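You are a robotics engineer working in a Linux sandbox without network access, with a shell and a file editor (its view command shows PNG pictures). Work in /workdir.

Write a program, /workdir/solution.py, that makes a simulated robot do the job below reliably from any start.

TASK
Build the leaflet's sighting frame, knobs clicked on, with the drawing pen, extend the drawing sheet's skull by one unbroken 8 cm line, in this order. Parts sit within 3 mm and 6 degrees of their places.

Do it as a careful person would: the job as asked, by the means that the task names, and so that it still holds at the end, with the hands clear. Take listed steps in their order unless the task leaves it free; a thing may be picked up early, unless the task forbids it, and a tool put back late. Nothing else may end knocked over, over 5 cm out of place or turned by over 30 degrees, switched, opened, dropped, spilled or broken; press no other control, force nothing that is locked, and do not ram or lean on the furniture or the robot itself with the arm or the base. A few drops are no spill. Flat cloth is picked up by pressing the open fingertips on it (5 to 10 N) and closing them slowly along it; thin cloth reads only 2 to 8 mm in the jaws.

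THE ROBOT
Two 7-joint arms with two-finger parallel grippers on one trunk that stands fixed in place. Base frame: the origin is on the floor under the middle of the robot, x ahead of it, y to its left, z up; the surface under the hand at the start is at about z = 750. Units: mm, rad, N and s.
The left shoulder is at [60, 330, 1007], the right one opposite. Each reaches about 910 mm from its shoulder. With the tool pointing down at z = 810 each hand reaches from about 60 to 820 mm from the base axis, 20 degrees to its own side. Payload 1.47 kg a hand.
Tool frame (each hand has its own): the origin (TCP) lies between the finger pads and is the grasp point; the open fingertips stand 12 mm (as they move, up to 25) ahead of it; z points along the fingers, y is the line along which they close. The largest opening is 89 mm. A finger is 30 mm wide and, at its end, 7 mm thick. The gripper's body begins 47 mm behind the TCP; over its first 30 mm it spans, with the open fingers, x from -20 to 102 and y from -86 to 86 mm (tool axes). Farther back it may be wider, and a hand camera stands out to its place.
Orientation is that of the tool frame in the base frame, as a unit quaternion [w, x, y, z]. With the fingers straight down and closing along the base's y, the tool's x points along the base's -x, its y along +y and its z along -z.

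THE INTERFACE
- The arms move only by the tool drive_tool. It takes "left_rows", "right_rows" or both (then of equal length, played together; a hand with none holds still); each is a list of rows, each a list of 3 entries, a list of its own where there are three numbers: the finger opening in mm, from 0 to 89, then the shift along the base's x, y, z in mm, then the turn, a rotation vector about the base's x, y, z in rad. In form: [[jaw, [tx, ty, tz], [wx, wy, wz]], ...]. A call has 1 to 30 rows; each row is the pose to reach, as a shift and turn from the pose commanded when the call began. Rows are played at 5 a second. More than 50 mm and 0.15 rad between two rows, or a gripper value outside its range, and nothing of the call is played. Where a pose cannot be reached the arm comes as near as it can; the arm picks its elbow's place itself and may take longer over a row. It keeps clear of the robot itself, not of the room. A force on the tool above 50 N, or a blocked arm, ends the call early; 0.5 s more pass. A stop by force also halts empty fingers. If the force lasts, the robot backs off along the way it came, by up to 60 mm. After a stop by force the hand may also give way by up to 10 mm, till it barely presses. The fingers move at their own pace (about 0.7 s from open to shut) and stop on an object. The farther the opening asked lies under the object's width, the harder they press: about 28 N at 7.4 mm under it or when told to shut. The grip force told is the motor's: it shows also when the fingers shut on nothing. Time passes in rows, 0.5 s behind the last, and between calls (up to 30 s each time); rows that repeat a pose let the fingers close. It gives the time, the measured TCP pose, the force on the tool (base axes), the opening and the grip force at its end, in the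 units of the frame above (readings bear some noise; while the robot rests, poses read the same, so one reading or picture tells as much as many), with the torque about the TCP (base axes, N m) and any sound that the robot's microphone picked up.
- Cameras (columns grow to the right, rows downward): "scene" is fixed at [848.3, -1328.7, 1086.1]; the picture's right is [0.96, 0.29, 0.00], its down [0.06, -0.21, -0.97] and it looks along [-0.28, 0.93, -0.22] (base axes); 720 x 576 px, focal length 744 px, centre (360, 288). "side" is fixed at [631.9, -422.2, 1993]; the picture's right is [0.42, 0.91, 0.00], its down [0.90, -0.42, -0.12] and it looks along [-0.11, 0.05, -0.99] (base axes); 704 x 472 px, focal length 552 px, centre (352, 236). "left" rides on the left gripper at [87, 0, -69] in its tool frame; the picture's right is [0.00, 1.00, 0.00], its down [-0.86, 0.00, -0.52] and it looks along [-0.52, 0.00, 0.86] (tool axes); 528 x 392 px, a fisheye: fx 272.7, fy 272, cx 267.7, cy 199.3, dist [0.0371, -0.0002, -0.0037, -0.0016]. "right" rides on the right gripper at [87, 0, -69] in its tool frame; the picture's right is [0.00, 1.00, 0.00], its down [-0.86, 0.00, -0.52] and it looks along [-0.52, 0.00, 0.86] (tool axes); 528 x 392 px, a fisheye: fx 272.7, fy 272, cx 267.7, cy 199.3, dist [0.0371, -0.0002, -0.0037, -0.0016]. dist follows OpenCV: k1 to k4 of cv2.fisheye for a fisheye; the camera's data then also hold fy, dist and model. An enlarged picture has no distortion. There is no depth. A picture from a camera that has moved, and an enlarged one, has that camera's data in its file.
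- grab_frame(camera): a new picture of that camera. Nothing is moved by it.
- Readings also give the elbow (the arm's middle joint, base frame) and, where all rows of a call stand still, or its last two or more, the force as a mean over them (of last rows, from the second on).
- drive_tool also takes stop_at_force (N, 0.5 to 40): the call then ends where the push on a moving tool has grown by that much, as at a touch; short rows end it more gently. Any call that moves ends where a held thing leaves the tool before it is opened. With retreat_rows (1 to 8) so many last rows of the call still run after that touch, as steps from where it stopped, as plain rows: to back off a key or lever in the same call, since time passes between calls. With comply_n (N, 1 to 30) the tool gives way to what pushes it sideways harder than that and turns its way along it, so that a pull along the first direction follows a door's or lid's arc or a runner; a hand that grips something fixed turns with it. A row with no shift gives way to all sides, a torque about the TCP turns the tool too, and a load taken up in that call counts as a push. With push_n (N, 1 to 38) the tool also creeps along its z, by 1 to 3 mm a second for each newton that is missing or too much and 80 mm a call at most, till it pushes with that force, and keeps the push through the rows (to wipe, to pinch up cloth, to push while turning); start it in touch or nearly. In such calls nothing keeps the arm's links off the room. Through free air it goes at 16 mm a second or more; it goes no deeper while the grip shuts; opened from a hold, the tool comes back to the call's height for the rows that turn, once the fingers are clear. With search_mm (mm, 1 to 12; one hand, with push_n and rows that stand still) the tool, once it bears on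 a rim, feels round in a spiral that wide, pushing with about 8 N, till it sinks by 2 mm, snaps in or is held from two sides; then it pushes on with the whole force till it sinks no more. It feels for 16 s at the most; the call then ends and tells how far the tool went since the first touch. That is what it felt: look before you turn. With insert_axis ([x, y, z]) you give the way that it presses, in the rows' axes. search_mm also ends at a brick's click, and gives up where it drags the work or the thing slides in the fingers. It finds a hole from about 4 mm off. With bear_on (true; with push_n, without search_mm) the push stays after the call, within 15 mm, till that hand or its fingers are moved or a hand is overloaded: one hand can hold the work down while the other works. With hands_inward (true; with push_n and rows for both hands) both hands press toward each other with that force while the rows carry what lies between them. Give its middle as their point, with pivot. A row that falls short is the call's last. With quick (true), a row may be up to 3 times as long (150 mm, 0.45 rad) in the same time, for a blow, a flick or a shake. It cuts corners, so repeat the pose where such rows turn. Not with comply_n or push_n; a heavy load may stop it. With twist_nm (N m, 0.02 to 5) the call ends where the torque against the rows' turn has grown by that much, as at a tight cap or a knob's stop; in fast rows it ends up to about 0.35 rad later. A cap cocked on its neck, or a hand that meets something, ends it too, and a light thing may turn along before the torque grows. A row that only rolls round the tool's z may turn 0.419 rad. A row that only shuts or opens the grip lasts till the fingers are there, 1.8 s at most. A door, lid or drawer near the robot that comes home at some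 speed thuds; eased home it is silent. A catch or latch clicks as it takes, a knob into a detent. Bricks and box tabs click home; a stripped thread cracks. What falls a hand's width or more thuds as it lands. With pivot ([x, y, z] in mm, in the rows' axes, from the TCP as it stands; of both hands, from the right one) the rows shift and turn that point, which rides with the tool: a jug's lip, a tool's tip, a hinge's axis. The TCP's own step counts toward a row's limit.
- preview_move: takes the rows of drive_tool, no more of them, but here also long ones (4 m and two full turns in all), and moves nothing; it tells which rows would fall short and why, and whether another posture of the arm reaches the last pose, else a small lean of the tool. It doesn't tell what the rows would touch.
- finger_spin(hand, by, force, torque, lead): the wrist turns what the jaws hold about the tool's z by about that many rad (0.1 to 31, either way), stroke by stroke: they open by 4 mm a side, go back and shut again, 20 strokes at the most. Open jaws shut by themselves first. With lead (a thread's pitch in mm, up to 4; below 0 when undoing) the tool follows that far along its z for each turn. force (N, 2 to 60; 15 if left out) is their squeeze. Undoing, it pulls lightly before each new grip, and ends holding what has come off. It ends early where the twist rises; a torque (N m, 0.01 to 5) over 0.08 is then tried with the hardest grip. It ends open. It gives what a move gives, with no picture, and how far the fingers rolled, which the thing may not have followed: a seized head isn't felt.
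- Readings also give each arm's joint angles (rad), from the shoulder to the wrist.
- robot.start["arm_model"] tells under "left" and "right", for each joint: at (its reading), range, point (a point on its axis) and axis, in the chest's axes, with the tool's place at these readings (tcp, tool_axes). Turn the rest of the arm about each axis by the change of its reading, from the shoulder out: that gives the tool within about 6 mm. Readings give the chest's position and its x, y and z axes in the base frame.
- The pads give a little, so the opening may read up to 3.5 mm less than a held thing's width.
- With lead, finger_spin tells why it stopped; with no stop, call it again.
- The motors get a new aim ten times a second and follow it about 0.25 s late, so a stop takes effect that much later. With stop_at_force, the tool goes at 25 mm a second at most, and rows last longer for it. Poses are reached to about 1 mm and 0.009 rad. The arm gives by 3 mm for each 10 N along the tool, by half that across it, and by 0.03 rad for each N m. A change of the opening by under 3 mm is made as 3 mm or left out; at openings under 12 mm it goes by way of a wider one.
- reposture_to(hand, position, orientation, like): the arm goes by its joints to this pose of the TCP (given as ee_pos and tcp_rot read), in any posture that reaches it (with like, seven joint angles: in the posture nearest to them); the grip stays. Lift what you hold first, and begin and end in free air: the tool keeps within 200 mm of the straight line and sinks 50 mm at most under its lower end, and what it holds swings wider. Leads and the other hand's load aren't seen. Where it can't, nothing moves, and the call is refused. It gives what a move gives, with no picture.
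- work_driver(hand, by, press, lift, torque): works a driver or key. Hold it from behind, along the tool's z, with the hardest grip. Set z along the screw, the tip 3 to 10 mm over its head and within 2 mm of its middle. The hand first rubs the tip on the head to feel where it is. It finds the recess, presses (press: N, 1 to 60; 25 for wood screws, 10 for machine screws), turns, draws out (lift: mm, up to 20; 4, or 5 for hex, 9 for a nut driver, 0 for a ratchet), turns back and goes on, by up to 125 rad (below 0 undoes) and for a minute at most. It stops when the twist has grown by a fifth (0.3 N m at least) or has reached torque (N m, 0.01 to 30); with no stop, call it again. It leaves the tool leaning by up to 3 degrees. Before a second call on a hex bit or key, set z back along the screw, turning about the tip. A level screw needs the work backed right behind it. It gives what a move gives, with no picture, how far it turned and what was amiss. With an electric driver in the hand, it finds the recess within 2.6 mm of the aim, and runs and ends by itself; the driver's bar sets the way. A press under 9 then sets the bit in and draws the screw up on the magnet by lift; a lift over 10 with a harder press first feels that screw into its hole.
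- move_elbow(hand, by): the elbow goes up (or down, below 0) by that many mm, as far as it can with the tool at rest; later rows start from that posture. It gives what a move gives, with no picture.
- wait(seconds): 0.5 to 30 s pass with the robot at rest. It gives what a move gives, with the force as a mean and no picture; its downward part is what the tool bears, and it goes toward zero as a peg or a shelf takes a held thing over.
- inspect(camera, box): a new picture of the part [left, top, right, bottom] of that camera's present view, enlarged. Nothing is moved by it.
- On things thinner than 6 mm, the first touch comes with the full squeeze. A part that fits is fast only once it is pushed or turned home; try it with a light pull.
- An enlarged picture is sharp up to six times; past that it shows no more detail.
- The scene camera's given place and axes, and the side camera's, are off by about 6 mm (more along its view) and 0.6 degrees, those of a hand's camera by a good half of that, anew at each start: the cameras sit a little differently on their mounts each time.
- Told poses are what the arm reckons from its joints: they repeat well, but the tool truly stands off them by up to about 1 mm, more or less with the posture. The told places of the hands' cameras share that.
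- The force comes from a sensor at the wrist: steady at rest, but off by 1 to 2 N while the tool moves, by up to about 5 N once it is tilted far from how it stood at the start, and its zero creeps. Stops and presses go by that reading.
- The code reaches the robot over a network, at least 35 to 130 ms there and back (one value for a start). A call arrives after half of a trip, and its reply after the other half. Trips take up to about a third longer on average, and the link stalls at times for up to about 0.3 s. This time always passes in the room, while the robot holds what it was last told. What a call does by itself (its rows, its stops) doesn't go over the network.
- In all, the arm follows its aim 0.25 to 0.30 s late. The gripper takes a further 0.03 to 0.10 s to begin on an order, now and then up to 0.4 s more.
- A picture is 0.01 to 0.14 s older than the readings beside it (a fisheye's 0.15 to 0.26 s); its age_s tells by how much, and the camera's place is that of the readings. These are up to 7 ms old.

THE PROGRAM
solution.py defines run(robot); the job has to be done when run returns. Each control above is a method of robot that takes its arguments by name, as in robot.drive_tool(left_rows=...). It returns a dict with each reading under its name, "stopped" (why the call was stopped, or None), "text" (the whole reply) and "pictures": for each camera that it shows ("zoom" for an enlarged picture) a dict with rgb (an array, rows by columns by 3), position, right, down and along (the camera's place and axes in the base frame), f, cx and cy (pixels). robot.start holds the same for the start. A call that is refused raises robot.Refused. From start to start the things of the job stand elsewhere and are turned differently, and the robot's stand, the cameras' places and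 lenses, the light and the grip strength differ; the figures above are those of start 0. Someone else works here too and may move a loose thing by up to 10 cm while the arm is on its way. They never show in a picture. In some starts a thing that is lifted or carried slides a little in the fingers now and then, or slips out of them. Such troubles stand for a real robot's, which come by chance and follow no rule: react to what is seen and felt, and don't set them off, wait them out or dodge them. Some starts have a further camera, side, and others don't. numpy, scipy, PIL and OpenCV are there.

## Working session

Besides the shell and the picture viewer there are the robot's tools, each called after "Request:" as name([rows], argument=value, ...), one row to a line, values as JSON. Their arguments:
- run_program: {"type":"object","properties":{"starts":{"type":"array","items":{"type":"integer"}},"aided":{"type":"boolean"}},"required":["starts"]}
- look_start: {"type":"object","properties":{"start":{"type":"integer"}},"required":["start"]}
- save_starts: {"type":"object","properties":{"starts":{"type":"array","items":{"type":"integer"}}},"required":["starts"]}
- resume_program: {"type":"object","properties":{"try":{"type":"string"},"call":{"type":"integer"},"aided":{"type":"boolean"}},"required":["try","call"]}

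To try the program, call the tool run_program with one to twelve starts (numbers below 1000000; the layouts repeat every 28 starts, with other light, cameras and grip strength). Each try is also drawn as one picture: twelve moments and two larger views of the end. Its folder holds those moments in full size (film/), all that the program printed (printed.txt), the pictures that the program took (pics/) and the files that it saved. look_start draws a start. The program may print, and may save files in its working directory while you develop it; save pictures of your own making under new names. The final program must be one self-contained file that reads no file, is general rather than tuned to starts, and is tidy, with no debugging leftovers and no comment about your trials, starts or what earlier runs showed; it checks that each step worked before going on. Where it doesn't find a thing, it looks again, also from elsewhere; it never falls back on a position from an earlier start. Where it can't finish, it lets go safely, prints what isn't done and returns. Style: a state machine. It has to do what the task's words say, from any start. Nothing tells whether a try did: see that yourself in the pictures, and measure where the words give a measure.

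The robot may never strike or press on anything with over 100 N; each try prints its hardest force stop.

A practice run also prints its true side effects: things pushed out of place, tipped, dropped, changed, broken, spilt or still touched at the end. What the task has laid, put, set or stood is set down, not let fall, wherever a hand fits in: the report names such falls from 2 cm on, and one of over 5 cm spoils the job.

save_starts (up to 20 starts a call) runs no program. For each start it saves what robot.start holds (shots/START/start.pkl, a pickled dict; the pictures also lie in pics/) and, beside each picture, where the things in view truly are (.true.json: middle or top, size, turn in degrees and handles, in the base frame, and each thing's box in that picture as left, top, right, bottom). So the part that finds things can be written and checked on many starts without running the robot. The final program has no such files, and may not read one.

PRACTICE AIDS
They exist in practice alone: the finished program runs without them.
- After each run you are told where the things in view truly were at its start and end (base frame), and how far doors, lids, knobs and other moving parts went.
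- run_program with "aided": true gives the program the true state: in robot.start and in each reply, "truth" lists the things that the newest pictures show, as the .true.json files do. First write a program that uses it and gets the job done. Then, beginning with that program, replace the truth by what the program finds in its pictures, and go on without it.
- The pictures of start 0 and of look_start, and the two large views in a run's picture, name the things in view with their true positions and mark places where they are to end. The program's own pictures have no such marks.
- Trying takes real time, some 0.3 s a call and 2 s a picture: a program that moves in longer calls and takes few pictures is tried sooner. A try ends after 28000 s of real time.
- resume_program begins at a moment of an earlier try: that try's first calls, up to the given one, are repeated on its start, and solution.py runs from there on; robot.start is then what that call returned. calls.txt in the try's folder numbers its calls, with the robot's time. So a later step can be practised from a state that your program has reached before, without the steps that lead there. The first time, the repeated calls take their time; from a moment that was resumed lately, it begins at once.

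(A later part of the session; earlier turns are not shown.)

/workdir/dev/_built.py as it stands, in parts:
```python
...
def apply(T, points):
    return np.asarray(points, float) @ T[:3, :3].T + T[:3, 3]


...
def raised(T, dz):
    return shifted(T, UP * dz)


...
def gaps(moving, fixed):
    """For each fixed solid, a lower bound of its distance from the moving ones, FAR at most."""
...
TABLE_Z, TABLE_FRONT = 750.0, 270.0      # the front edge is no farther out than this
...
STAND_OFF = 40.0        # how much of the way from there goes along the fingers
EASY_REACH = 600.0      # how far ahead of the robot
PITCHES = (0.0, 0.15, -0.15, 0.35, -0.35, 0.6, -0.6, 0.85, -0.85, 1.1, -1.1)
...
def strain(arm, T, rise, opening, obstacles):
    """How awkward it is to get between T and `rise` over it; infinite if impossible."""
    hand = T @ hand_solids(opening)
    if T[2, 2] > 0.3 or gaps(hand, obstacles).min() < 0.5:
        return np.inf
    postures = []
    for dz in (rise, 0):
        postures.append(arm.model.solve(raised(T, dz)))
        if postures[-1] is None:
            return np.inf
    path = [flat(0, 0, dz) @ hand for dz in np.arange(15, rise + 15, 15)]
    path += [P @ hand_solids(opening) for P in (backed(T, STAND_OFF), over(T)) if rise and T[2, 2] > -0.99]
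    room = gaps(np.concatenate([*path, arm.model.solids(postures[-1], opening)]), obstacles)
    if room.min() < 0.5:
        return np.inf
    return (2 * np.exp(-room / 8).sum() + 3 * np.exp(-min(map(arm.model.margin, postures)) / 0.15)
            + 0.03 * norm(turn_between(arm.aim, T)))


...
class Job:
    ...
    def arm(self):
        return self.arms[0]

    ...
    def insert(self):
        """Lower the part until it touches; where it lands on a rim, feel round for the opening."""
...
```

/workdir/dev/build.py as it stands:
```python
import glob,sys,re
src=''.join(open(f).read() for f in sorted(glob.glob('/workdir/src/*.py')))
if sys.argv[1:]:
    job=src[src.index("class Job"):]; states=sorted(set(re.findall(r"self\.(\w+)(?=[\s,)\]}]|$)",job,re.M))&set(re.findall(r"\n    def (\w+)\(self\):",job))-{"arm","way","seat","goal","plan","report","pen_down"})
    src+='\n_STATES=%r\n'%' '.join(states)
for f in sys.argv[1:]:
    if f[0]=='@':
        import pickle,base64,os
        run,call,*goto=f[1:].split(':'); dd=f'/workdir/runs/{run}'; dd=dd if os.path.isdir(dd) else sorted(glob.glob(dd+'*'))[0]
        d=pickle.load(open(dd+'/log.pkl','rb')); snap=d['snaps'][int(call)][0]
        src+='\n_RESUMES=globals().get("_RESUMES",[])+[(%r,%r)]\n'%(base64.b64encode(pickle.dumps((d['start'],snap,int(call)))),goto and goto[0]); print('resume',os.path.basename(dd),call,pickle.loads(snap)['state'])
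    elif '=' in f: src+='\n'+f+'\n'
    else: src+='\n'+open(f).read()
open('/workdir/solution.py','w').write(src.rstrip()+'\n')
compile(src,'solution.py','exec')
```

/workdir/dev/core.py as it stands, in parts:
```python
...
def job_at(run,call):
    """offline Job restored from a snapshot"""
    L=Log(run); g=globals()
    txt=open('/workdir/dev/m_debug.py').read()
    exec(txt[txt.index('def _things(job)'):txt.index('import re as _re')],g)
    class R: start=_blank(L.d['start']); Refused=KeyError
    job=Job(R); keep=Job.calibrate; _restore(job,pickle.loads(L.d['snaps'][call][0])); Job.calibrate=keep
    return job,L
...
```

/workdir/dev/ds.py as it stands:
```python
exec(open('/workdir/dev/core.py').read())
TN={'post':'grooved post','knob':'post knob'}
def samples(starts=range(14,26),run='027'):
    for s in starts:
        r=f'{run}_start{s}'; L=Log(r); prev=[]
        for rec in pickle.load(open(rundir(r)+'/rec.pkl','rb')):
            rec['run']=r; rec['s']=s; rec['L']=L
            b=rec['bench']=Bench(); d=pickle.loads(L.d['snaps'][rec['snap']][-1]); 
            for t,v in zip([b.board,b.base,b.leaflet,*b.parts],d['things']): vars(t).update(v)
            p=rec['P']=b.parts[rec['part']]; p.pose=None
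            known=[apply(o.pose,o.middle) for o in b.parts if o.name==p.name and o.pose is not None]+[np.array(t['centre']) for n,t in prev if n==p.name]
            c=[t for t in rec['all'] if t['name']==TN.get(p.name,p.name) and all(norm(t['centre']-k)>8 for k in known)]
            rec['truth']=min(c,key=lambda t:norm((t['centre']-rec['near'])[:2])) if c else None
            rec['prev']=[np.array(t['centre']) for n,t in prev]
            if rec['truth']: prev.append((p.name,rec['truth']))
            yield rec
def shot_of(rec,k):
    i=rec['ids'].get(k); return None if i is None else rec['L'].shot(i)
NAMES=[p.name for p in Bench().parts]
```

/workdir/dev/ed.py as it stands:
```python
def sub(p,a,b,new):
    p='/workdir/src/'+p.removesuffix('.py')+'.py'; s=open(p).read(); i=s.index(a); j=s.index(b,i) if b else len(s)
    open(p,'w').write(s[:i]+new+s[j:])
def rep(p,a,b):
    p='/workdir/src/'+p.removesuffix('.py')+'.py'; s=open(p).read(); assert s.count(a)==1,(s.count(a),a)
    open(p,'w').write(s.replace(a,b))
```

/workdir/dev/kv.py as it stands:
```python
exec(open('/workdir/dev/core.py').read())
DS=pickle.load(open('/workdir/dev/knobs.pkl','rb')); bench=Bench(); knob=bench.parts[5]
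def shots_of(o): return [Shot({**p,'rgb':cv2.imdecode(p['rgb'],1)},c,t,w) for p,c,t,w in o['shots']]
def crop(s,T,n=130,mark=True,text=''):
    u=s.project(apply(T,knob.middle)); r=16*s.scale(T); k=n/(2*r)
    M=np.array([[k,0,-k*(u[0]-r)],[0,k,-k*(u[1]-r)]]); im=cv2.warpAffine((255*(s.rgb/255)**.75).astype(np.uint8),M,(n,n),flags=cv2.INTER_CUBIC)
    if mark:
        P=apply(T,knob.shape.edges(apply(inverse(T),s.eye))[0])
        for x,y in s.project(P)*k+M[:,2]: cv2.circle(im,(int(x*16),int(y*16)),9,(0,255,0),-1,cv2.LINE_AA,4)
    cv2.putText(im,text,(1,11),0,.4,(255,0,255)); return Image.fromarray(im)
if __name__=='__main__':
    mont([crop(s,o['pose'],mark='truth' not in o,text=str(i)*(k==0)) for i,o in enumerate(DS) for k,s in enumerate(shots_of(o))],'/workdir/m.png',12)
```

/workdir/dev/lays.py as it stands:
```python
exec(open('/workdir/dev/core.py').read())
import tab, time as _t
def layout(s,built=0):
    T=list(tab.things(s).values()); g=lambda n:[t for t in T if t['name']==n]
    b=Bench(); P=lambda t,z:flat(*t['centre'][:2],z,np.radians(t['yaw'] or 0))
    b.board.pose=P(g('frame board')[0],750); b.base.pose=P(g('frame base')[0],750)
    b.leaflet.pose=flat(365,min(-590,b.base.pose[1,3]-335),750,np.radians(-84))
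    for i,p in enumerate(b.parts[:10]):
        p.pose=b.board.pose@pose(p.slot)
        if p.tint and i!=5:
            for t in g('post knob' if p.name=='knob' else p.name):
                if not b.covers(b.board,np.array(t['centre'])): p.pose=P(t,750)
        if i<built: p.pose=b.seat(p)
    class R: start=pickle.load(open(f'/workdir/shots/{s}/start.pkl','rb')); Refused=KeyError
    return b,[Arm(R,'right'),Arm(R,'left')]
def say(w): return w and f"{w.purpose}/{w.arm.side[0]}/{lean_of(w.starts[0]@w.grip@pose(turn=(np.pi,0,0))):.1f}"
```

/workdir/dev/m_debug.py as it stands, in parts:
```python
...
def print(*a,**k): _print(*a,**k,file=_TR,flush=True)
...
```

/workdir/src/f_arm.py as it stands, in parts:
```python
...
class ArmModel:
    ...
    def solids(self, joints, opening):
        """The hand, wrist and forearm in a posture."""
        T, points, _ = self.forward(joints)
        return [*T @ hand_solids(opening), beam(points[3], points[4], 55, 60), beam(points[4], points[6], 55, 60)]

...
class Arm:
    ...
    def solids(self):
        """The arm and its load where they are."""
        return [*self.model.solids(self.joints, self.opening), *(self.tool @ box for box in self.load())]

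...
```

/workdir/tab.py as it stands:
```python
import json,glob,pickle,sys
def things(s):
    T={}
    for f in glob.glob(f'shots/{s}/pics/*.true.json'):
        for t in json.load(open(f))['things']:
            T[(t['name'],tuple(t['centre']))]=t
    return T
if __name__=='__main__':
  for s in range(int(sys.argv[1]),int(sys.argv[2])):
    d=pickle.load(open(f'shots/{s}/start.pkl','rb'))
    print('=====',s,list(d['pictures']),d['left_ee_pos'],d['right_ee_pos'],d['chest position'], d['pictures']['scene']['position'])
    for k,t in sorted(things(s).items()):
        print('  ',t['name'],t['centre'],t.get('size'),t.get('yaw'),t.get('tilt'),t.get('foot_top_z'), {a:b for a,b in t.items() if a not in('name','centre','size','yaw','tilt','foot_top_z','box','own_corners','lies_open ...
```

View /workdir/m.png

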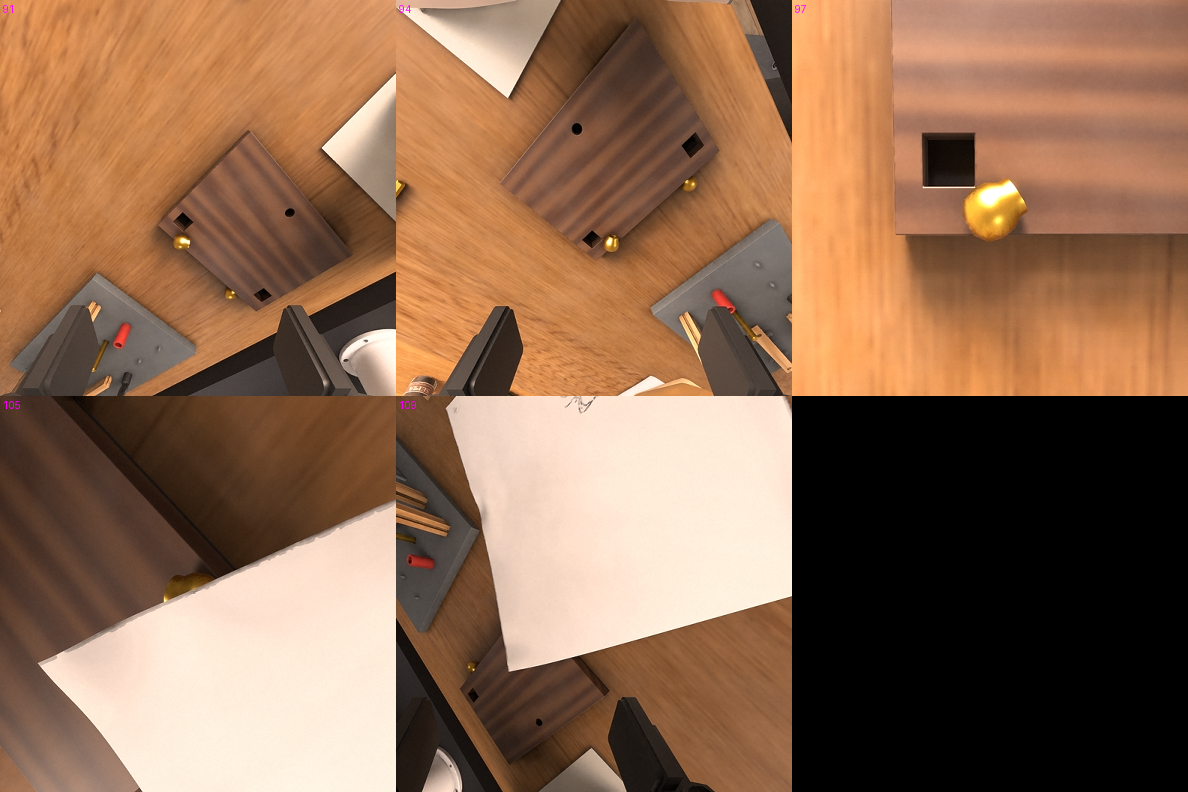

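```bash
cd /workdir && export OMP_NUM_THREADS=1 OPENBLAS_NUM_THREADS=1 && cat src/b_solids.py | sed -n 20,52p; sed -n '/def solids(self, joints/,/^class /p' src/f_arm.py; cat > /tmp/a.py <<'EOF'
exec(open('/workdir/dev/core.py').read())
job,L=job_at('051_start31',87); arm=job.arm; T=raised(arm.tool,-70); print(T)
for k,b in enumerate(raised(np.eye(4),-70)@np.array(arm.model.solids(arm.joints,28))):
    c=apply(b,list(product((-1,1),repeat=3))); print(k,c[c[:,2].argmin()].round(0),end='; ')
EOF
python /tmp/a.py; sed -n 330,476p src/h_plan.py
```

```text
    T = pose((a + b) / 2)
    T[:3, :3] = np.column_stack([(b - a) / 2, half_wide * side, half_thick * unit(np.cross(b - a, side))])
    return T


def gaps(moving, fixed):
    """For each fixed solid, a lower bound of its distance from the moving ones, FAR at most."""
    moving, fixed = np.reshape(moving, (-1, 4, 4))[:, :3], np.reshape(fixed, (-1, 4, 4))[:, :3]
    between = moving[:, None, :, 3] - fixed[None, :, :, 3]
    spans = np.abs(moving[:, None, :, :3]).sum(-1) + np.abs(fixed[None, :, :, :3]).sum(-1)
    i, j = np.nonzero(np.all(np.abs(between) < spans + FAR, axis=-1))
    a, b = moving[i, :, :3].transpose(0, 2, 1), fixed[j, :, :3].transpose(0, 2, 1)
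    axes = unit(np.concatenate([a, b, np.cross(a[:, :, None], b[:, None]).reshape(-1, 9, 3)], 1))
    reach = np.abs(axes @ np.concatenate([a, b], 1).transpose(0, 2, 1)).sum(-1)
    apart = np.abs(axes @ between[i, j, :, None])[..., 0] - reach
    found = np.full(len(fixed), FAR)
    np.minimum.at(found, j, apart.max(1, initial=-FAR))
    return found


def hand_solids(opening):
    """The gripper, its camera and the last joint in the tool frame."""
    h, tip = opening / 2, fingertip(opening)
    found = [solid((-20, -50, -77), (29, 50, -47)), solid((-37, -50, -152), (37, 50, -77)),
             solid((-56, -17, -119), (-33, 17, -82)), solid((-50, -50, -260), (50, 50, -152)),
             beam((80.5, 0, -89), (102, 0, -77), 12.5, 14), beam((36, 0, -122), (82, 0, -92), 7, 14)]
    for side in (-1, 1):
        found += [solid((-16, side * h, tip - 40), (16, side * (h + 7.5), tip)),
                  solid((-12, side * h, tip - 40), (12, side * (h + 16), tip - 8)),
                  solid((-19, side * h, -80), (19, side * max(60, h + 42), tip - 37))]
    return np.array(found)


    def solids(self, joints, opening):
        """The hand, wrist and forearm in a posture."""
        T, points, _ = self.forward(joints)
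        return [*T @ hand_solids(opening), beam(points[3], points[4], 55, 60), beam(points[4], points[6], 55, 60)]

    def margin(self, joints):
        """How far, in rad, a posture is from joint limits and from a straight elbow or wrist."""
        return min((joints - self.limits[:, 0]).min(), (self.limits[:, 1] - joints).min(),
                   joints[3] - self.STRAIGHT_ELBOW - 0.2, abs(joints[5]) + 0.02)


class Arm:
[[   0.329    0.602   -0.728  478.5  ]
 [   0.193   -0.797   -0.572 -243.   ]
 [  -0.925    0.048   -0.378  818.4  ]
 [   0.       0.       0.       1.   ]]
0 [ 492. -170.  807.]; 1 [ 516. -152.  811.]; 2 [ 517. -189.  879.]; 3 [ 575. -106.  827.]; 4 [ 569. -161.  751.]; 5 [ 569. -159.  776.]; 6 [ 453. -237.  793.]; 7 [ 452. -226.  800.]; 8 [ 457. -184.  803.]; 9 [ 474. -265.  795.]; 10 [ 478. -261.  802.]; 11 [ 502. -243.  806.]; 12 [586. -47. 925.]; 13 [ 662. -147.  845.];         crowding += 40 * np.exp((TABLE_FRONT - ahead[0]) / 50) + max(0, ahead[0] - EASY_REACH) / 3
        rolls = (part.turns == ROUND) * norm(np.cross(T[:3, 2], heading))
        for hold in apply(T, part.holds[:3]):
            top = np.r_[hold[:2], points[norm(points[:, :2] - hold[:2]) < 18, 2].max() + 1]
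            for tool, span in fingertips_on(top, heading):
                cost = crowding + max(0, rolls * far / 2 - span) / 4 + tool[2, 2]
                ways.append(Way([T], inverse(T) @ tool, 0, 0, cost, end=shifted(T, far * heading)))
    strokes = (best_way(reachable([way], arms, obstacles), [way.end], RISE, obstacles, 'drag')
               for way in sorted(ways, key=lambda way: way.cost))
    return next(filter(None, strokes), None)


def lift_off(part):
    """How far the hand rises from a part's seat to be clear of the frame."""
    return max(60, part.entry + HOVER - part.fall)


# ---------------------------------------------------------------------------- tipping up the pane
# A lying pane is wider than the jaws.  One sprung fingertip pushes it against the other hand and swings its edge up.
# Let go from there, it sinks onto the second finger, which by then reaches under it.

TIPPING_JAW = 58.0
SLACK = 4.0             # between the pane and the hand behind it


def hinges(part, T):
    """For each edge of a lying plate, a frame just outside its middle, with x across the plate, and the span."""
    half, normal = np.diag(part.solids[0]), T[:3, 1] * np.sign(T[2, 1])
    for axis, side in product((2, 0), (1, -1)):
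        across = side * T[:3, axis]
        hinge = pose(apply(T, part.middle) - (half[axis] + SLACK) * across)
        hinge[:3, :3] = np.column_stack([across, np.cross(normal, across), normal])
        yield hinge, 2 * half[axis]


def tipping_path(hinge, span, side):
    """The tool's poses from before the free edge to the grip on it, and how they move the plate."""
    hand, slope = hand_down(0 * UP, side * np.pi / 2), np.arcsin(hinge[2, 0])
    finger = hand @ pose((0, -side * (TIPPING_JAW / 2 + 7), -fingertip(TIPPING_JAW)))

    def tilted(tilt):
        return hinge @ pose(turn=(0, slope - tilt, 0))

    def at_edge(tilt, lean, gap):
        return tilted(tilt) @ pose((span + gap, 0, -1), (0, tilt + lean, 0)) @ finger

    stages = [*np.linspace((slope, -0.02, SLACK + 7), (slope, -0.02, -4), 5),
              *np.linspace((slope, -0.02, -8), (1.15, 1.0, -6), 17), *np.linspace((1.15, 1.0, -2), (1.15, 1.0, 11), 4)]
    grip = tilted(0.8) @ pose((span - 2, 0, 0), (0, np.pi / 2, 0)) @ hand
    return [*(at_edge(*stage) for stage in stages), grip], tilted(0.8) @ pose((-SLACK, 0, 0)) @ inverse(hinge)


def backstops(hinge, bench):
    """Poses of the closed hand with the side of its fingertips at a hinge."""
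    yaw = yaw_of(hinge)
    foot = apply(flat(*hinge[:3, 3], yaw), (-15, 0, -8))
    foot[2] = max(foot[2], bench.level(foot) + 1)
    return [hand_down(foot, yaw, 0.0, roll) @ pose((0, 7.5 * np.sign(roll), -fingertip(0)))
            for roll in (0.0, 0.3, -0.3, 0.55, -0.55)]


def plan_tipping(bench, part, T, arms):
    """The easiest way for both hands to tip up a plate that lies in the pose T; None if there is none."""
    obstacles, ways = bench.obstacles(part), []
    for (hinge, span), (arm, other), side in product(hinges(part, T), (arms, arms[::-1]), (1, -1)):
        path, swing = tipping_path(hinge, span, side)
        cost = span / 30 - 5 * hinge[2, 0] + 10 * abs(hinge[2, 1]) + strain(arm, path[0], RISE, TIPPING_JAW, obstacles)
        for P in path[5::5]:
            cost += cost < np.inf and strain(arm, P, 0, TIPPING_JAW, obstacles) / 3
        postures = [arm.model.solve(P) for P in path[::5]] if cost < np.inf else []
        if postures and np.abs(np.diff(postures, axis=0)).max() < 1:
            around = np.vstack([obstacles, *(arm.model.solids(joints, TIPPING_JAW) for joints in postures[:3])])
            backstop, extra = easiest(other, backstops(hinge, bench), np.eye(4), RISE, 0, around)
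            ways.append(Way([T], inverse(swing @ T) @ path[-1], part.width, JAW_PLAY, cost + extra / 3, arm, swing @ T,
                            'tip up', backstop, path))
    return min((way for way in ways if way.cost < np.inf), key=lambda way: way.cost, default=None)


# ---------------------------------------------------------------------------- the line

LINE_LENGTH = 85.0      # the first few mm of it lie on the sketch


def plan_lines(sketch, view):
    """Lines that carry on from just inside a sketch's loose end over blank paper, the least bent first."""
    end, heading = loose_end(sketch)
    lines = []
    for bend in sorted(np.arange(-1.2, 1.21, 0.2), key=abs):
        joint = sketch[norm(sketch - end) < 5 + 3 * abs(bend)].mean(0)
        start, finish = joint + np.outer((-3, LINE_LENGTH - 3), apply(pose(turn=UP * bend), heading))
        crosses = norm(strip(start, finish, 10, 0.2)[::5, :1] - sketch[::4]).min() < 3
        if not crosses and not view.at(view.no_paper, strip(start, finish, -8, 8)).any():
            lines.append((start, finish))
    return lines


def plan_stroke(hold, lines, obstacles):
    """The way along the best of the lines with a hold on the pen; None if none can be drawn.

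    The pen is drawn nearly along the jaws' closing line: across it, it would swivel in the pads.
    """
    best, least = None, np.inf
    for rank, (start, end) in enumerate(lines):
        for T in turned_poses(pose(start), 48):
            askew = norm(np.cross((T @ hold.grip)[:3, 1], unit(end - start)))
            cost = hold.cost + 0.1 * rank + 4 * askew
            if askew < 0.4 and cost < least:
                cost += sum(strain(hold.arm, shifted(T, far) @ hold.grip, 30, hold.width, obstacles)
                            for far in (0, end - start))
                if cost < least:
                    best, least = replace(hold, end=T, cost=cost, purpose='draw', path=(start, end)), cost
    return best


class PenPlanner(Planner):
    """Finds the next way for the pen: to one of the lines or, once that is drawn, back to its place `home`."""

    def __init__(self, bench, T, arms, home, lines, drawn):
        super().__init__(bench, bench.pen, T, arms)
        self.home, self.lines, self.plan = home, lines, self.to_home if drawn else self.to_write
        self.spots = [np.r_[apply(home, bench.pen.middle)[:2] - (nearer, 0), SHEET_Z + 2] for nearer in (50, 100)]
        self.rests = [home]

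    def way(self):
        return self.onward(self.pose) or self.to_lie(self.picks(self.pose))

    def way_from(self, hold, keep):
        plans = [self.plan, self.to_lie, self.to_home][0 if keep else 1:]
        return next(filter(None, (plan([hold]) for plan in plans)), None)

    def onward(self, T):
        return self.plan(self.picks(T))

    def to_write(self, ways):
        """Until the lines are known, any hold will do, but one that can stand the pen up in its place is better."""
        if self.lines:
            strokes = filter(None, (plan_stroke(way, self.lines, self.obstacles) for way in ways))
            return min(islice(strokes, 4), key=lambda way: way.cost, default=None)
        upright = turned_poses(flat(*self.home[:2, 3], SHEET_Z), 24)
        return (best_way(ways, upright, 30, self.obstacles, 'draw')
                or next((replace(way, end=upright[0], purpose='draw') for way in ways), None))

    def to_home(self, ways):
        """Lay the pen back; where the hold does not reach its place, a little higher or nearer."""
        ends = (turned_poses(shifted(self.home, (-nearer, 0, up)), 36) for nearer in (0, 15, 30) for up in (2.4, 6))
        return next(filter(None, (best_way(ways, poses, RISE, self.obstacles, 'put back') for poses in ends)), None)
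```

```bash
cd /workdir && export OMP_NUM_THREADS=1 OPENBLAS_NUM_THREADS=1 && cat > /tmp/e.py <<'EOF'
import sys; sys.path.insert(0,'/workdir/dev')
from ed import *
rep('h_plan','''    if T[2, 2] > 0.3 or gaps(hand, obstacles).min() < 0.5:
''','''    body_low = (hand[:6, 2, 3] - np.abs(hand[:6, 2, :3]).sum(1)).min()
    if T[2, 2] > 0.3 or body_low < TABLE_Z + CURL or gaps(hand, obstacles).min() < 0.5:
''')
rep('h_plan','''EASY_REACH = 600.0 ''','''CURL = 13.0             # how high the edge of a paper may stand; all but the fingers stays above that
EASY_REACH = 600.0 ''')
rep('b_solids','''    """The gripper, its camera and the last joint in the tool frame."""''','''    """The gripper in the tool frame: six solids for its body, camera and joint, then those of the fingers."""''')
EOF
python /tmp/e.py; cat dev/evp.py; cat dev/evpen.py | head -30
```

```text
# evp.py parts : planner on the drop set, with all earlier parts seated
exec(open('/workdir/dev/ds.py').read())
import time as _t
want=set(map(int,sys.argv[1].split(','))); F=pickle.load(open('/tmp/evs_a.pkl','rb')); F.update(pickle.load(open('/tmp/evs_b.pkl','rb')))
def cases(want):
  for r in samples():
    if r['part'] not in want or (r['s'],r['part']) not in F: continue
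    P=r['P']; c=np.array(r['truth']['centre']); b=r['bench']
    ok=[f for f in F[r['s'],r['part']] if norm(apply(f[0],P.middle)-c)<6]
    if not ok: continue
    T=ok[0][0]; T=shifted(T,c-apply(T,P.middle)); t=r['truth']['tilt']
    if P.name=='knob': T=set_on(P,flat(0,0,0,r['s'])@tipped([min((0,85,180),key=lambda a:abs(a-t))])[0],np.r_[c[:2],b.level(c)])
    for q in b.parts[:r['part']]:
        q.pose=b.seat(q)
        if gaps([T@s for s in P.solids],[q.pose@s for s in q.solids]).min()<-2: q.pose=None
    class R: start=_blank(r['L'].d['start']); Refused=KeyError
    P.pose=T; yield r,b,P,[Arm(R,'right'),Arm(R,'left')]
def _blank(start):
    for c in('left','right'): start['pictures'][c]['rgb']=np.zeros((392,528,3),np.uint8)
    return start
if __name__=='__main__':
  for r,b,P,arms in cases(want):
    t0=_t.time(); w=plan_way(b,P,arms) or plan_drag(b,P,arms); c=apply(P.pose,P.middle)
    near=[(t.name,round(g)) for t in b.things(P,b.table) for g in [gaps([P.pose@s for s in P.solids],[t.pose@s for s in t.solids]).min()] if g<30]
    print(r['s'],P.name,'t',r['truth']['tilt'],c.round(),'|',w and f"{w.purpose} {w.arm.side} c{w.cost:.1f} lean {lean_of(w.starts[0]@w.grip@pose(turn=(np.pi,0,0))):.2f} end {w.end[:3,3].round()}",'%.0fs'%(_t.time()-t0),near if not w else '',flush=True)
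# offline: can the pen be taken, written with and put back?  evpen.py seed n [jitter]
exec(open('/workdir/dev/lays.py').read())
LAY=pickle.load(open('/workdir/dev/lay28.pkl','rb'))
if not os.path.exists('/workdir/dev/lines.pkl'):
    L=Log('046_start84'); c=[c for c,v in L.d['snaps'].items() if pickle.loads(v[0])['state']=='poise'][0]
    job,_=job_at('046_start84',c); pickle.dump(([(a-(700,-204,0),b-(700,-204,0)) for a,b in job.lines],job.home),open('/workdir/dev/lines.pkl','wb'))
LINES,HOME=pickle.load(open('/workdir/dev/lines.pkl','rb'))
def trial(s,rng,J):
    b,arms=layout(s,10); l=LAY[s]; j=lambda a:rng.uniform(-a,a)*J
    b.move(b.base,flat(l['frame base'][0]+j(25),l['frame base'][1]+j(30),750,np.radians(l['frame base'][2]+j(20))))
    b.board.pose=flat(l['frame board'][0]+j(20),l['frame board'][1]+j(20),750,np.radians(l['frame board'][2]+j(6)))
    b.leaflet.pose=flat(*l['frame leaflet'][:2],750,np.radians(l['frame leaflet'][2])) if 'frame leaflet' in l else flat(l['drawing sheet'][0]-335,b.base.pose[1,3]-335,750,np.radians(-88))
    sheet=np.r_[l['drawing sheet'][:2],0]; lines=[(a+sheet,c+sheet) for a,c in LINES]
    mv=(rng.random()<.3)*100
    T=flat(l['drawing pen'][0]+j(5+mv*.7),l['drawing pen'][1]+j(20+mv*.5),0,np.radians(l['drawing pen'][2]+173+j(8+mv/4)))@flat(-697,75,0)@HOME
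    home,known,drawn,out=T,[],False,[]; t0=_t.time(); b.pen.pose=T
    for n in range(6):
        w=PenPlanner(b,T,arms,home,known,drawn).way(); out.append(say(w))
        if w is None: break
        hold=replace(w,cost=0,play=TIGHT_PLAY)
        if w.purpose=='draw':
            known=lines; w=PenPlanner(b,T,arms,home,known,drawn).way_from(hold,True)
            if w and w.purpose=='draw':
                rank=[k for k,(a,c) in enumerate(lines) if norm(c-w.path[1])<.1][0]
                out.append(f'line{rank} c{w.cost:.1f} up{(w.end@w.grip)[2,2]:.2f}'); drawn=True; w=PenPlanner(b,T,arms,home,known,drawn).way_from(hold,True)
            out.append(w and w.purpose)
            if w is None: break
        if w.purpose=='put back' and drawn: out.append('OK %s'%(w.end-home)[:3,3].round(0)); break
        T=b.pen.pose=settled(b.pen,w.end,b); out.append(f'at{apply(T,b.pen.middle).round(0)} {np.degrees(np.arctan2(T[1,2],T[0,2])):.0f}')
    print(s,apply(home,b.pen.middle).round(0),out,f'{_t.time()-t0:.0f}s',flush=True)
```

```bash
cd /workdir && export OMP_NUM_THREADS=1 OPENBLAS_NUM_THREADS=1 && ls /tmp/evs_a.pkl && sed 's/^if __name__/CURL=float(sys.argv[2])\nif __name__/' dev/evp.py > /tmp/evp.py && (timeout 560 python /tmp/evp.py 5,6,7,8,9,10 13 > /tmp/o0 & timeout 560 python /tmp/evp.py 5,6,7,8,9,10 -9 > /tmp/o1; wait); wc -l /tmp/o0 /tmp/o1; diff <(sed 's/ [0-9]*s .*//' /tmp/o0) <(sed 's/ [0-9]*s .*//' /tmp/o1) | grep '^[<>]' | cut -c1-150
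```

```text
/tmp/evs_a.pkl
   8 /tmp/o0
   8 /tmp/o1
  16 total
```

```bash
cd /workdir && export OMP_NUM_THREADS=1 OPENBLAS_NUM_THREADS=1 && cat /tmp/o0 | cut -c1-120; cat dev/lays.py | head -30; (timeout 400 python dev/evpen.py 1 10 > /tmp/o0 & timeout 400 python dev/evpen.py 2 10 > /tmp/o1; wait); cat /tmp/o0 /tmp/o1 | grep -c OK; cat /tmp/o0 /tmp/o1 | grep -v OK | cut -c1-200
```

```text
14 peep sight t 102 [446.  27. 758.] | present right c2.6 lean 0.35 end [400.   0. 960.] 1s 
15 peep sight t 99 [ 453. -240.  780.] | drag left c35.6 lean 0.40 end [ 421. -297.  784.] 1s 
17 peep sight t 0 [ 346. -303.  796.] | seat left c1.2 lean 0.24 end [ 345. -303.  812.] 0s 
19 peep sight t 102 [399.  54. 776.] | present right c4.2 lean 0.22 end [400.   0. 960.] 0s 
20 peep sight t 102 [ 354. -133.  758.] | drag right c35.0 lean 0.40 end [ 419. -126.  762.] 1s 
21 peep sight t 0 [295.  46. 792.] | seat right c2.2 lean 0.25 end [ 312. -289.  812.] 0s 
23 peep sight t 0 [280. 102. 792.] | seat left c1.9 lean 0.01 end [ 313. -237.  812.] 0s 
24 peep sight t 102 [458. -65. 758.] | drag right c46.1 lean 0.40 end [440. -67. 762.] 1s 
exec(open('/workdir/dev/core.py').read())
import tab, time as _t
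def layout(s,built=0):
    T=list(tab.things(s).values()); g=lambda n:[t for t in T if t['name']==n]
    b=Bench(); P=lambda t,z:flat(*t['centre'][:2],z,np.radians(t['yaw'] or 0))
    b.board.pose=P(g('frame board')[0],750); b.base.pose=P(g('frame base')[0],750)
    b.leaflet.pose=flat(365,min(-590,b.base.pose[1,3]-335),750,np.radians(-84))
    for i,p in enumerate(b.parts[:10]):
        p.pose=b.board.pose@pose(p.slot)
        if p.tint and i!=5:
            for t in g('post knob' if p.name=='knob' else p.name):
                if not b.covers(b.board,np.array(t['centre'])): p.pose=P(t,750)
        if i<built: p.pose=b.seat(p)
    class R: start=pickle.load(open(f'/workdir/shots/{s}/start.pkl','rb')); Refused=KeyError
    return b,[Arm(R,'right'),Arm(R,'left')]
def say(w): return w and f"{w.purpose}/{w.arm.side[0]}/{lean_of(w.starts[0]@w.grip@pose(turn=(np.pi,0,0))):.1f}"
20
11 [-124, -113, -136, -101, -147, -90, -159, -78, -170, 178, 167]
11 [-124, -113, -136, -101, -147, -90, -159, -78, -170, 178, 167]
```

```bash
cd /workdir; python dev/build.py dev/m_debug.py dev/h_drop.py dev/h_knob.py "_LOOPS=6"
```

```text
(no output)
```

Request:
run_program(starts=[31,47,109,76,4], aided=true)

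```text
start 31: the program ran to its end; ended at 653 s after 339 calls; force stops 0; side effects: none; picture: runs/052_start31/film.png
truly, at the start (base frame, mm): frame base middle [401.0, -321.0, 761.0], turned 0.0 degrees; grooved post middle [478.0, 28.0, 836.0], turned -90.0 degrees; grooved post middle [478.0, -47.0, 836.0], turned -90.0 degrees; bottom rail middle [343.0, 173.0, 778.0], turned -90.0 degrees; grid pane middle [476.0, 168.0, 806.0], turned -90.0 degrees; top rail middle [408.0, 163.0, 780.0], turned -90.0 degrees; sight rod middle [413.0, 13.0, 790.0], turned -90.0 degrees; sight sleeve middle [413.0, -52.0, 788.0], turned -90.0 degrees; peep sight middle [323.0, 63.0, 792.0], turned -90.0 degrees; post knob middle [338.0, 3.0, 778.0], turned -90.0 degrees; post knob middle [346.0, -236.0, 760.0], turned 3.0 degrees; drawing pen middle [697.0, -75.0, 756.0], turned -173.0 degrees; drawing sheet middle [700.0, -204.0, 750.0], its own corners [[552.0, 1.0, 750.0], [550.0, -410.0, 758.0], [848.0, -410.0, 754.0], [848.0, 10.0, 754.0]], 100% lying open; frame board middle [398.0, 83.0, 764.0], turned -90.0 degrees
truly, at the end (base frame, mm): frame base middle [401.0, -321.0, 761.0], turned 0.0 degrees; grooved post middle [478.0, 28.0, 836.0], turned -90.0 degrees; grooved post middle [478.0, -47.0, 836.0], turned -90.0 degrees; bottom rail middle [343.0, 173.0, 778.0], turned -90.0 degrees; grid pane middle [476.0, 168.0, 806.0], turned -90.0 degrees; top rail middle [408.0, 163.0, 780.0], turned -90.0 degrees; sight rod middle [413.0, 13.0, 790.0], turned -90.0 degrees; sight sleeve middle [413.0, -52.0, 788.0], turned -90.0 degrees; peep sight middle [323.0, 63.0, 792.0], turned -90.0 degrees; post knob middle [480.0, -180.0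, 759.0], turned -49.0 degrees; post knob middle [346.0, -236.0, 760.0], turned 3.0 degrees; drawing pen middle [696.0, -74.0, 756.0], turned -173.0 degrees; drawing sheet middle [699.0, -203.0, 750.0], its own corners [[552.0, 1.0, 750.0], [550.0, -409.0, 758.0], [848.0, -410.0, 754.0], [848.0, 10.0, 754.0]], 100% lying open; frame leaflet middle [362.0, -658.0, 883.0], turned -83.0 degrees
SUMMARY seated 10 calls 339 MB 296 events ["1/['0']", "1/['0']", '227:the knob slipped out of the fingers', "1/['2']"]

start 47: the program ran to its end; ended at 1767 s after 830 calls; force stops 0; side effects: none; picture: runs/052_start47/film.png
truly, at the start (base frame, mm): frame base middle [419.0, -177.0, 761.0], turned -78.0 degrees; grooved post middle [450.0, 121.0, 836.0], turned -98.0 degrees; grooved post middle [439.0, 47.0, 836.0], turned -98.0 degrees; bottom rail middle [337.0, 284.0, 778.0], turned -98.0 degrees; grid pane middle [468.0, 260.0, 806.0], turned -98.0 degrees; top rail middle [400.0, 265.0, 780.0], turned -98.0 degrees; sight rod middle [383.0, 115.0, 790.0], turned -98.0 degrees; sight sleeve middle [246.0, -93.0, 770.0], turned -156.0 degrees; peep sight middle [301.0, 178.0, 792.0], turned -98.0 degrees; post knob middle [308.0, 116.0, 778.0], turned -98.0 degrees; post knob middle [325.0, -82.0, 760.0], turned -97.0 degrees; drawing pen middle [697.0, 26.0, 756.0], turned -173.0 degrees; drawing sheet middle [700.0, -104.0, 750.0], its own corners [[552.0, 101.0, 750.0], [550.0, -309.0, 758.0], [848.0, -310.0, 754.0], [848.0, 110.0, 754.0]], 100% lying open; frame board middle [378.0, 187.0, 764.0], turned -98.0 degrees
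truly, at the end (base frame, mm): frame base middle [419.0, -177.0, 761.0], turned -78.0 degrees; grooved post middle [450.0, 121.0, 836.0], turned -98.0 degrees; grooved post middle [439.0, 47.0, 836.0], turned -98.0 degrees; bottom rail middle [337.0, 284.0, 778.0], turned -98.0 degrees; grid pane middle [468.0, 260.0, 806.0], turned -98.0 degrees; top rail middle [400.0, 265.0, 780.0], turned -98.0 degrees; sight rod middle [383.0, 115.0, 790.0], turned -98.0 degrees; sight sleeve middle [246.0, -93.0, 770.0], turned -156.0 degrees; peep sight middle [301.0, 178.0, 792.0], turned -98.0 degrees; post knob middle [483.0, -245.0, 775.0], turned -63.0 degrees; post knob middle [325.0, -82.0, 760.0], turned -97.0 degrees; drawing pen middle [697.0, 28.0, 756.0], turned -174.0 degrees; drawing sheet middle [697.0, -101.0, 750.0], its own corners [[553.0, 105.0, 750.0], [545.0, -305.0, 758.0], [843.0, -310.0, 754.0], [849.0, 110.0, 754.0]], 100% lying open; frame leaflet middle [346.0, -560.0, 883.0], turned -91.0 degrees
SUMMARY seated 10 calls 830 MB 312 events ["1/['0']", "1/['4']", '187:there is no way to take the knob', '256:the fingers missed the knob', "1/['1']", '433:there is no way to take the knob', '496:the knob is not where it was', '557:the knob is not where it was']

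start 109: the program ran to its end; ended at 1324 s after 645 calls; force stops 0; side effects: none; picture: runs/052_start109/film.png
truly, at the start (base frame, mm): frame base middle [407.0, -253.0, 761.0], turned -80.0 degrees; grooved post middle [444.0, 31.0, 836.0], turned -98.0 degrees; grooved post middle [434.0, -43.0, 836.0], turned -98.0 degrees; bottom rail middle [330.0, 193.0, 778.0], turned -98.0 degrees; grid pane middle [462.0, 170.0, 806.0], turned -98.0 degrees; top rail middle [393.0, 174.0, 780.0], turned -98.0 degrees; sight rod middle [378.0, 25.0, 790.0], turned -98.0 degrees; sight sleeve middle [369.0, -39.0, 788.0], turned -98.0 degrees; peep sight middle [295.0, 87.0, 792.0], turned -98.0 degrees; post knob middle [302.0, 25.0, 778.0], turned -98.0 degrees; post knob middle [265.0, -144.0, 760.0], turned 6.0 degrees; drawing pen middle [697.0, -24.0, 756.0], turned -173.0 degrees; drawing sheet middle [700.0, -154.0, 750.0], its own corners [[552.0, 51.0, 750.0], [550.0, -359.0, 758.0], [848.0, -360.0, 754.0], [848.0, 60.0, 754.0]], 100% lying open; graphite pencil middle [666.0, -423.0, 754.0], turned -2.0 degrees; frame board middle [372.0, 96.0, 764.0], turned -98.0 degrees; dip pen middle [665.0, -477.0, 754.0], turned 95.0 degrees
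truly, at the end (base frame, mm): frame base middle [407.0, -253.0, 761.0], turned -80.0 degrees; grooved post middle [444.0, 31.0, 836.0], turned -98.0 degrees; grooved post middle [434.0, -43.0, 836.0], turned -98.0 degrees; bottom rail middle [330.0, 193.0, 778.0], turned -98.0 degrees; grid pane middle [462.0, 170.0, 806.0], turned -98.0 degrees; top rail middle [393.0, 174.0, 780.0], turned -98.0 degrees; sight rod middle [378.0, 25.0, 790.0], turned -98.0 degrees; sight sleeve middle [369.0, -39.0, 788.0], turned -98.0 degrees; peep sight middle [295.0, 87.0, 792.0], turned -98.0 degrees; post knob middle [488.0, -362.0, 759.0], turned 96.0 degrees; post knob middle [265.0, -144.0, 760.0], turned 6.0 degrees; drawing pen middle [697.0, -24.0, 756.0], turned -173.0 degrees; drawing sheet middle [700.0, -154.0, 750.0], its own corners [[552.0, 51.0, 750.0], [550.0, -359.0, 758.0], [848.0, -360.0, 754.0], [848.0, 60.0, 754.0]], 100% lying open; frame leaflet middle [360.0, -624.0, 883.0], turned -88.0 degrees
SUMMARY seated 10 calls 645 MB 295 events ["1/['1']", "0/['179']", "1/['1']", '215:there is no way to take the knob']

start 76: the program ran to its end; ended at 1671 s after 867 calls; force stops 0; side effects: none; picture: runs/052_start76/film.png
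truly, at the start (base frame, mm): frame base middle [424.0, -238.0, 761.0], turned 11.0 degrees; grooved post middle [436.0, 23.0, 836.0], turned -85.0 degrees; grooved post middle [442.0, -51.0, 836.0], turned -85.0 degrees; bottom rail middle [288.0, 156.0, 778.0], turned -85.0 degrees; grid pane middle [421.0, 163.0, 806.0], turned -85.0 degrees; top rail middle [354.0, 152.0, 780.0], turned -85.0 degrees; sight rod middle [372.0, 3.0, 790.0], turned -85.0 degrees; sight sleeve middle [378.0, -62.0, 788.0], turned -85.0 degrees; peep sight middle [278.0, 45.0, 792.0], turned -85.0 degrees; post knob middle [298.0, -14.0, 778.0], turned -85.0 degrees; post knob middle [241.0, -149.0, 760.0], turned 120.0 degrees; drawing pen middle [697.0, -25.0, 756.0], turned -173.0 degrees; drawing sheet middle [700.0, -154.0, 750.0], its own corners [[552.0, 51.0, 750.0], [550.0, -360.0, 758.0], [848.0, -360.0, 754.0], [848.0, 60.0, 754.0]], 100% lying open; frame board middle [351.0, 71.0, 764.0], turned -85.0 degrees; pen cap middle [690.0, 34.0, 758.0], turned -173.0 degrees; brown wrapping paper middle [674.0, 303.0, 752.0], its own corners [[553.0, 415.0, 750.0], [608.0, 191.0, 752.0], [800.0, 179.0, 753.0], [740.0, 484.0, 756.0]], 100% lying open
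truly, at the end (base frame, mm): frame base middle [424.0, -238.0, 761.0], turned 11.0 degrees; grooved post middle [436.0, 23.0, 836.0], turned -85.0 degrees; grooved post middle [442.0, -51.0, 836.0], turned -85.0 degrees; bottom rail middle [288.0, 156.0, 778.0], turned -85.0 degrees; grid pane middle [421.0, 163.0, 806.0], turned -85.0 degrees; top rail middle [354.0, 152.0, 780.0], turned -85.0 degrees; sight rod middle [372.0, 3.0, 790.0], turned -85.0 degrees; sight sleeve middle [378.0, -62.0, 788.0], turned -85.0 degrees; peep sight middle [278.0, 45.0, 792.0], turned -85.0 degrees; post knob middle [451.0, 580.0, 760.0], turned -64.0 degrees; post knob middle [241.0, -149.0, 760.0], turned 120.0 degrees; drawing pen middle [695.0, -26.0, 756.0], turned -173.0 degrees; drawing sheet middle [698.0, -155.0, 750.0], its own corners [[551.0, 49.0, 750.0], [549.0, -361.0, 758.0], [847.0, -362.0, 754.0], [846.0, 58.0, 754.0]], 100% lying open; frame leaflet middle [363.0, -642.0, 883.0], turned -90.0 degrees
SUMMARY seated 10 calls 867 MB 296 events ["1/['0']", "0/['180']", '89:there is no way to take the knob', "0/['180']", '414:there is no way to take the knob', "0/['180']", "1/['0']", "1/['1']"]

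start 4: the program ran to its end; ended at 3087 s after 1455 calls; force stops 0; side effects: none; picture: runs/052_start4/film.png
truly, at the start (base frame, mm): frame base middle [384.0, -175.0, 761.0], turned -104.0 degrees; grooved post middle [451.0, 130.0, 836.0], turned -94.0 degrees; grooved post middle [445.0, 55.0, 836.0], turned -94.0 degrees; bottom rail middle [327.0, 285.0, 778.0], turned -94.0 degrees; grid pane middle [459.0, 270.0, 806.0], turned -94.0 degrees; top rail middle [391.0, 270.0, 780.0], turned -94.0 degrees; sight rod middle [385.0, 120.0, 790.0], turned -94.0 degrees; sight sleeve middle [380.0, 55.0, 788.0], turned -94.0 degrees; peep sight middle [299.0, 176.0, 792.0], turned -94.0 degrees; post knob middle [309.0, 116.0, 778.0], turned -94.0 degrees; post knob middle [305.0, 56.0, 778.0], turned -94.0 degrees; drawing pen middle [697.0, 25.0, 756.0], turned -173.0 degrees; drawing sheet middle [700.0, -104.0, 750.0], its own corners [[552.0, 101.0, 750.0], [550.0, -310.0, 758.0], [848.0, -310.0, 754.0], [848.0, 110.0, 754.0]], 100% lying open; frame board middle [375.0, 191.0, 764.0], turned -94.0 degrees; brown wrapping paper middle [674.0, 353.0, 752.0], its own corners [[553.0, 465.0, 750.0], [608.0, 241.0, 752.0], [800.0, 229.0, 753.0], [740.0, 534.0, 756.0]], 100% lying open; buff packing paper middle [709.0, 358.0, 752.0], its own corners [[589.0, 524.0, 756.0], [594.0, 211.0, 760.0], [824.0, 204.0, 761.0], [829.0, 524.0, 756.0]], 100% lying open
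truly, at the end (base frame, mm): frame base middle [384.0, -175.0, 761.0], turned -104.0 degrees; grooved post middle [451.0, 130.0, 836.0], turned -94.0 degrees; grooved post middle [445.0, 55.0, 836.0], turned -94.0 degrees; bottom rail middle [327.0, 285.0, 778.0], turned -94.0 degrees; grid pane middle [459.0, 270.0, 806.0], turned -94.0 degrees; top rail middle [391.0, 270.0, 780.0], turned -94.0 degrees; sight rod middle [385.0, 120.0, 790.0], turned -94.0 degrees; sight sleeve middle [380.0, 55.0, 788.0], turned -94.0 degrees; peep sight middle [299.0, 176.0, 792.0], turned -94.0 degrees; post knob middle [412.0, -264.0, 776.0], turned -178.0 degrees; post knob middle [305.0, 56.0, 778.0], turned -94.0 degrees; drawing pen middle [697.0, 25.0, 756.0], turned -173.0 degrees; drawing sheet middle [700.0, -104.0, 750.0], its own corners [[552.0, 101.0, 750.0], [550.0, -310.0, 758.0], [848.0, -310.0, 754.0], [848.0, 110.0, 754.0]], 100% lying open; frame leaflet middle [371.0, -518.0, 883.0], turned -91.0 degrees
SUMMARY seated 10 calls 1455 MB 355 events ["1/['0']", '202:the right arm was stopped on its way', '298:there is no way to take the knob', '415:the knob is not where it was', '482:the knob is not where it was', '578:the knob is not where it was', '887:the knob is not where it was', '1031:the knob is not where it was', '1260:the left arm was stopped on its way']
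```

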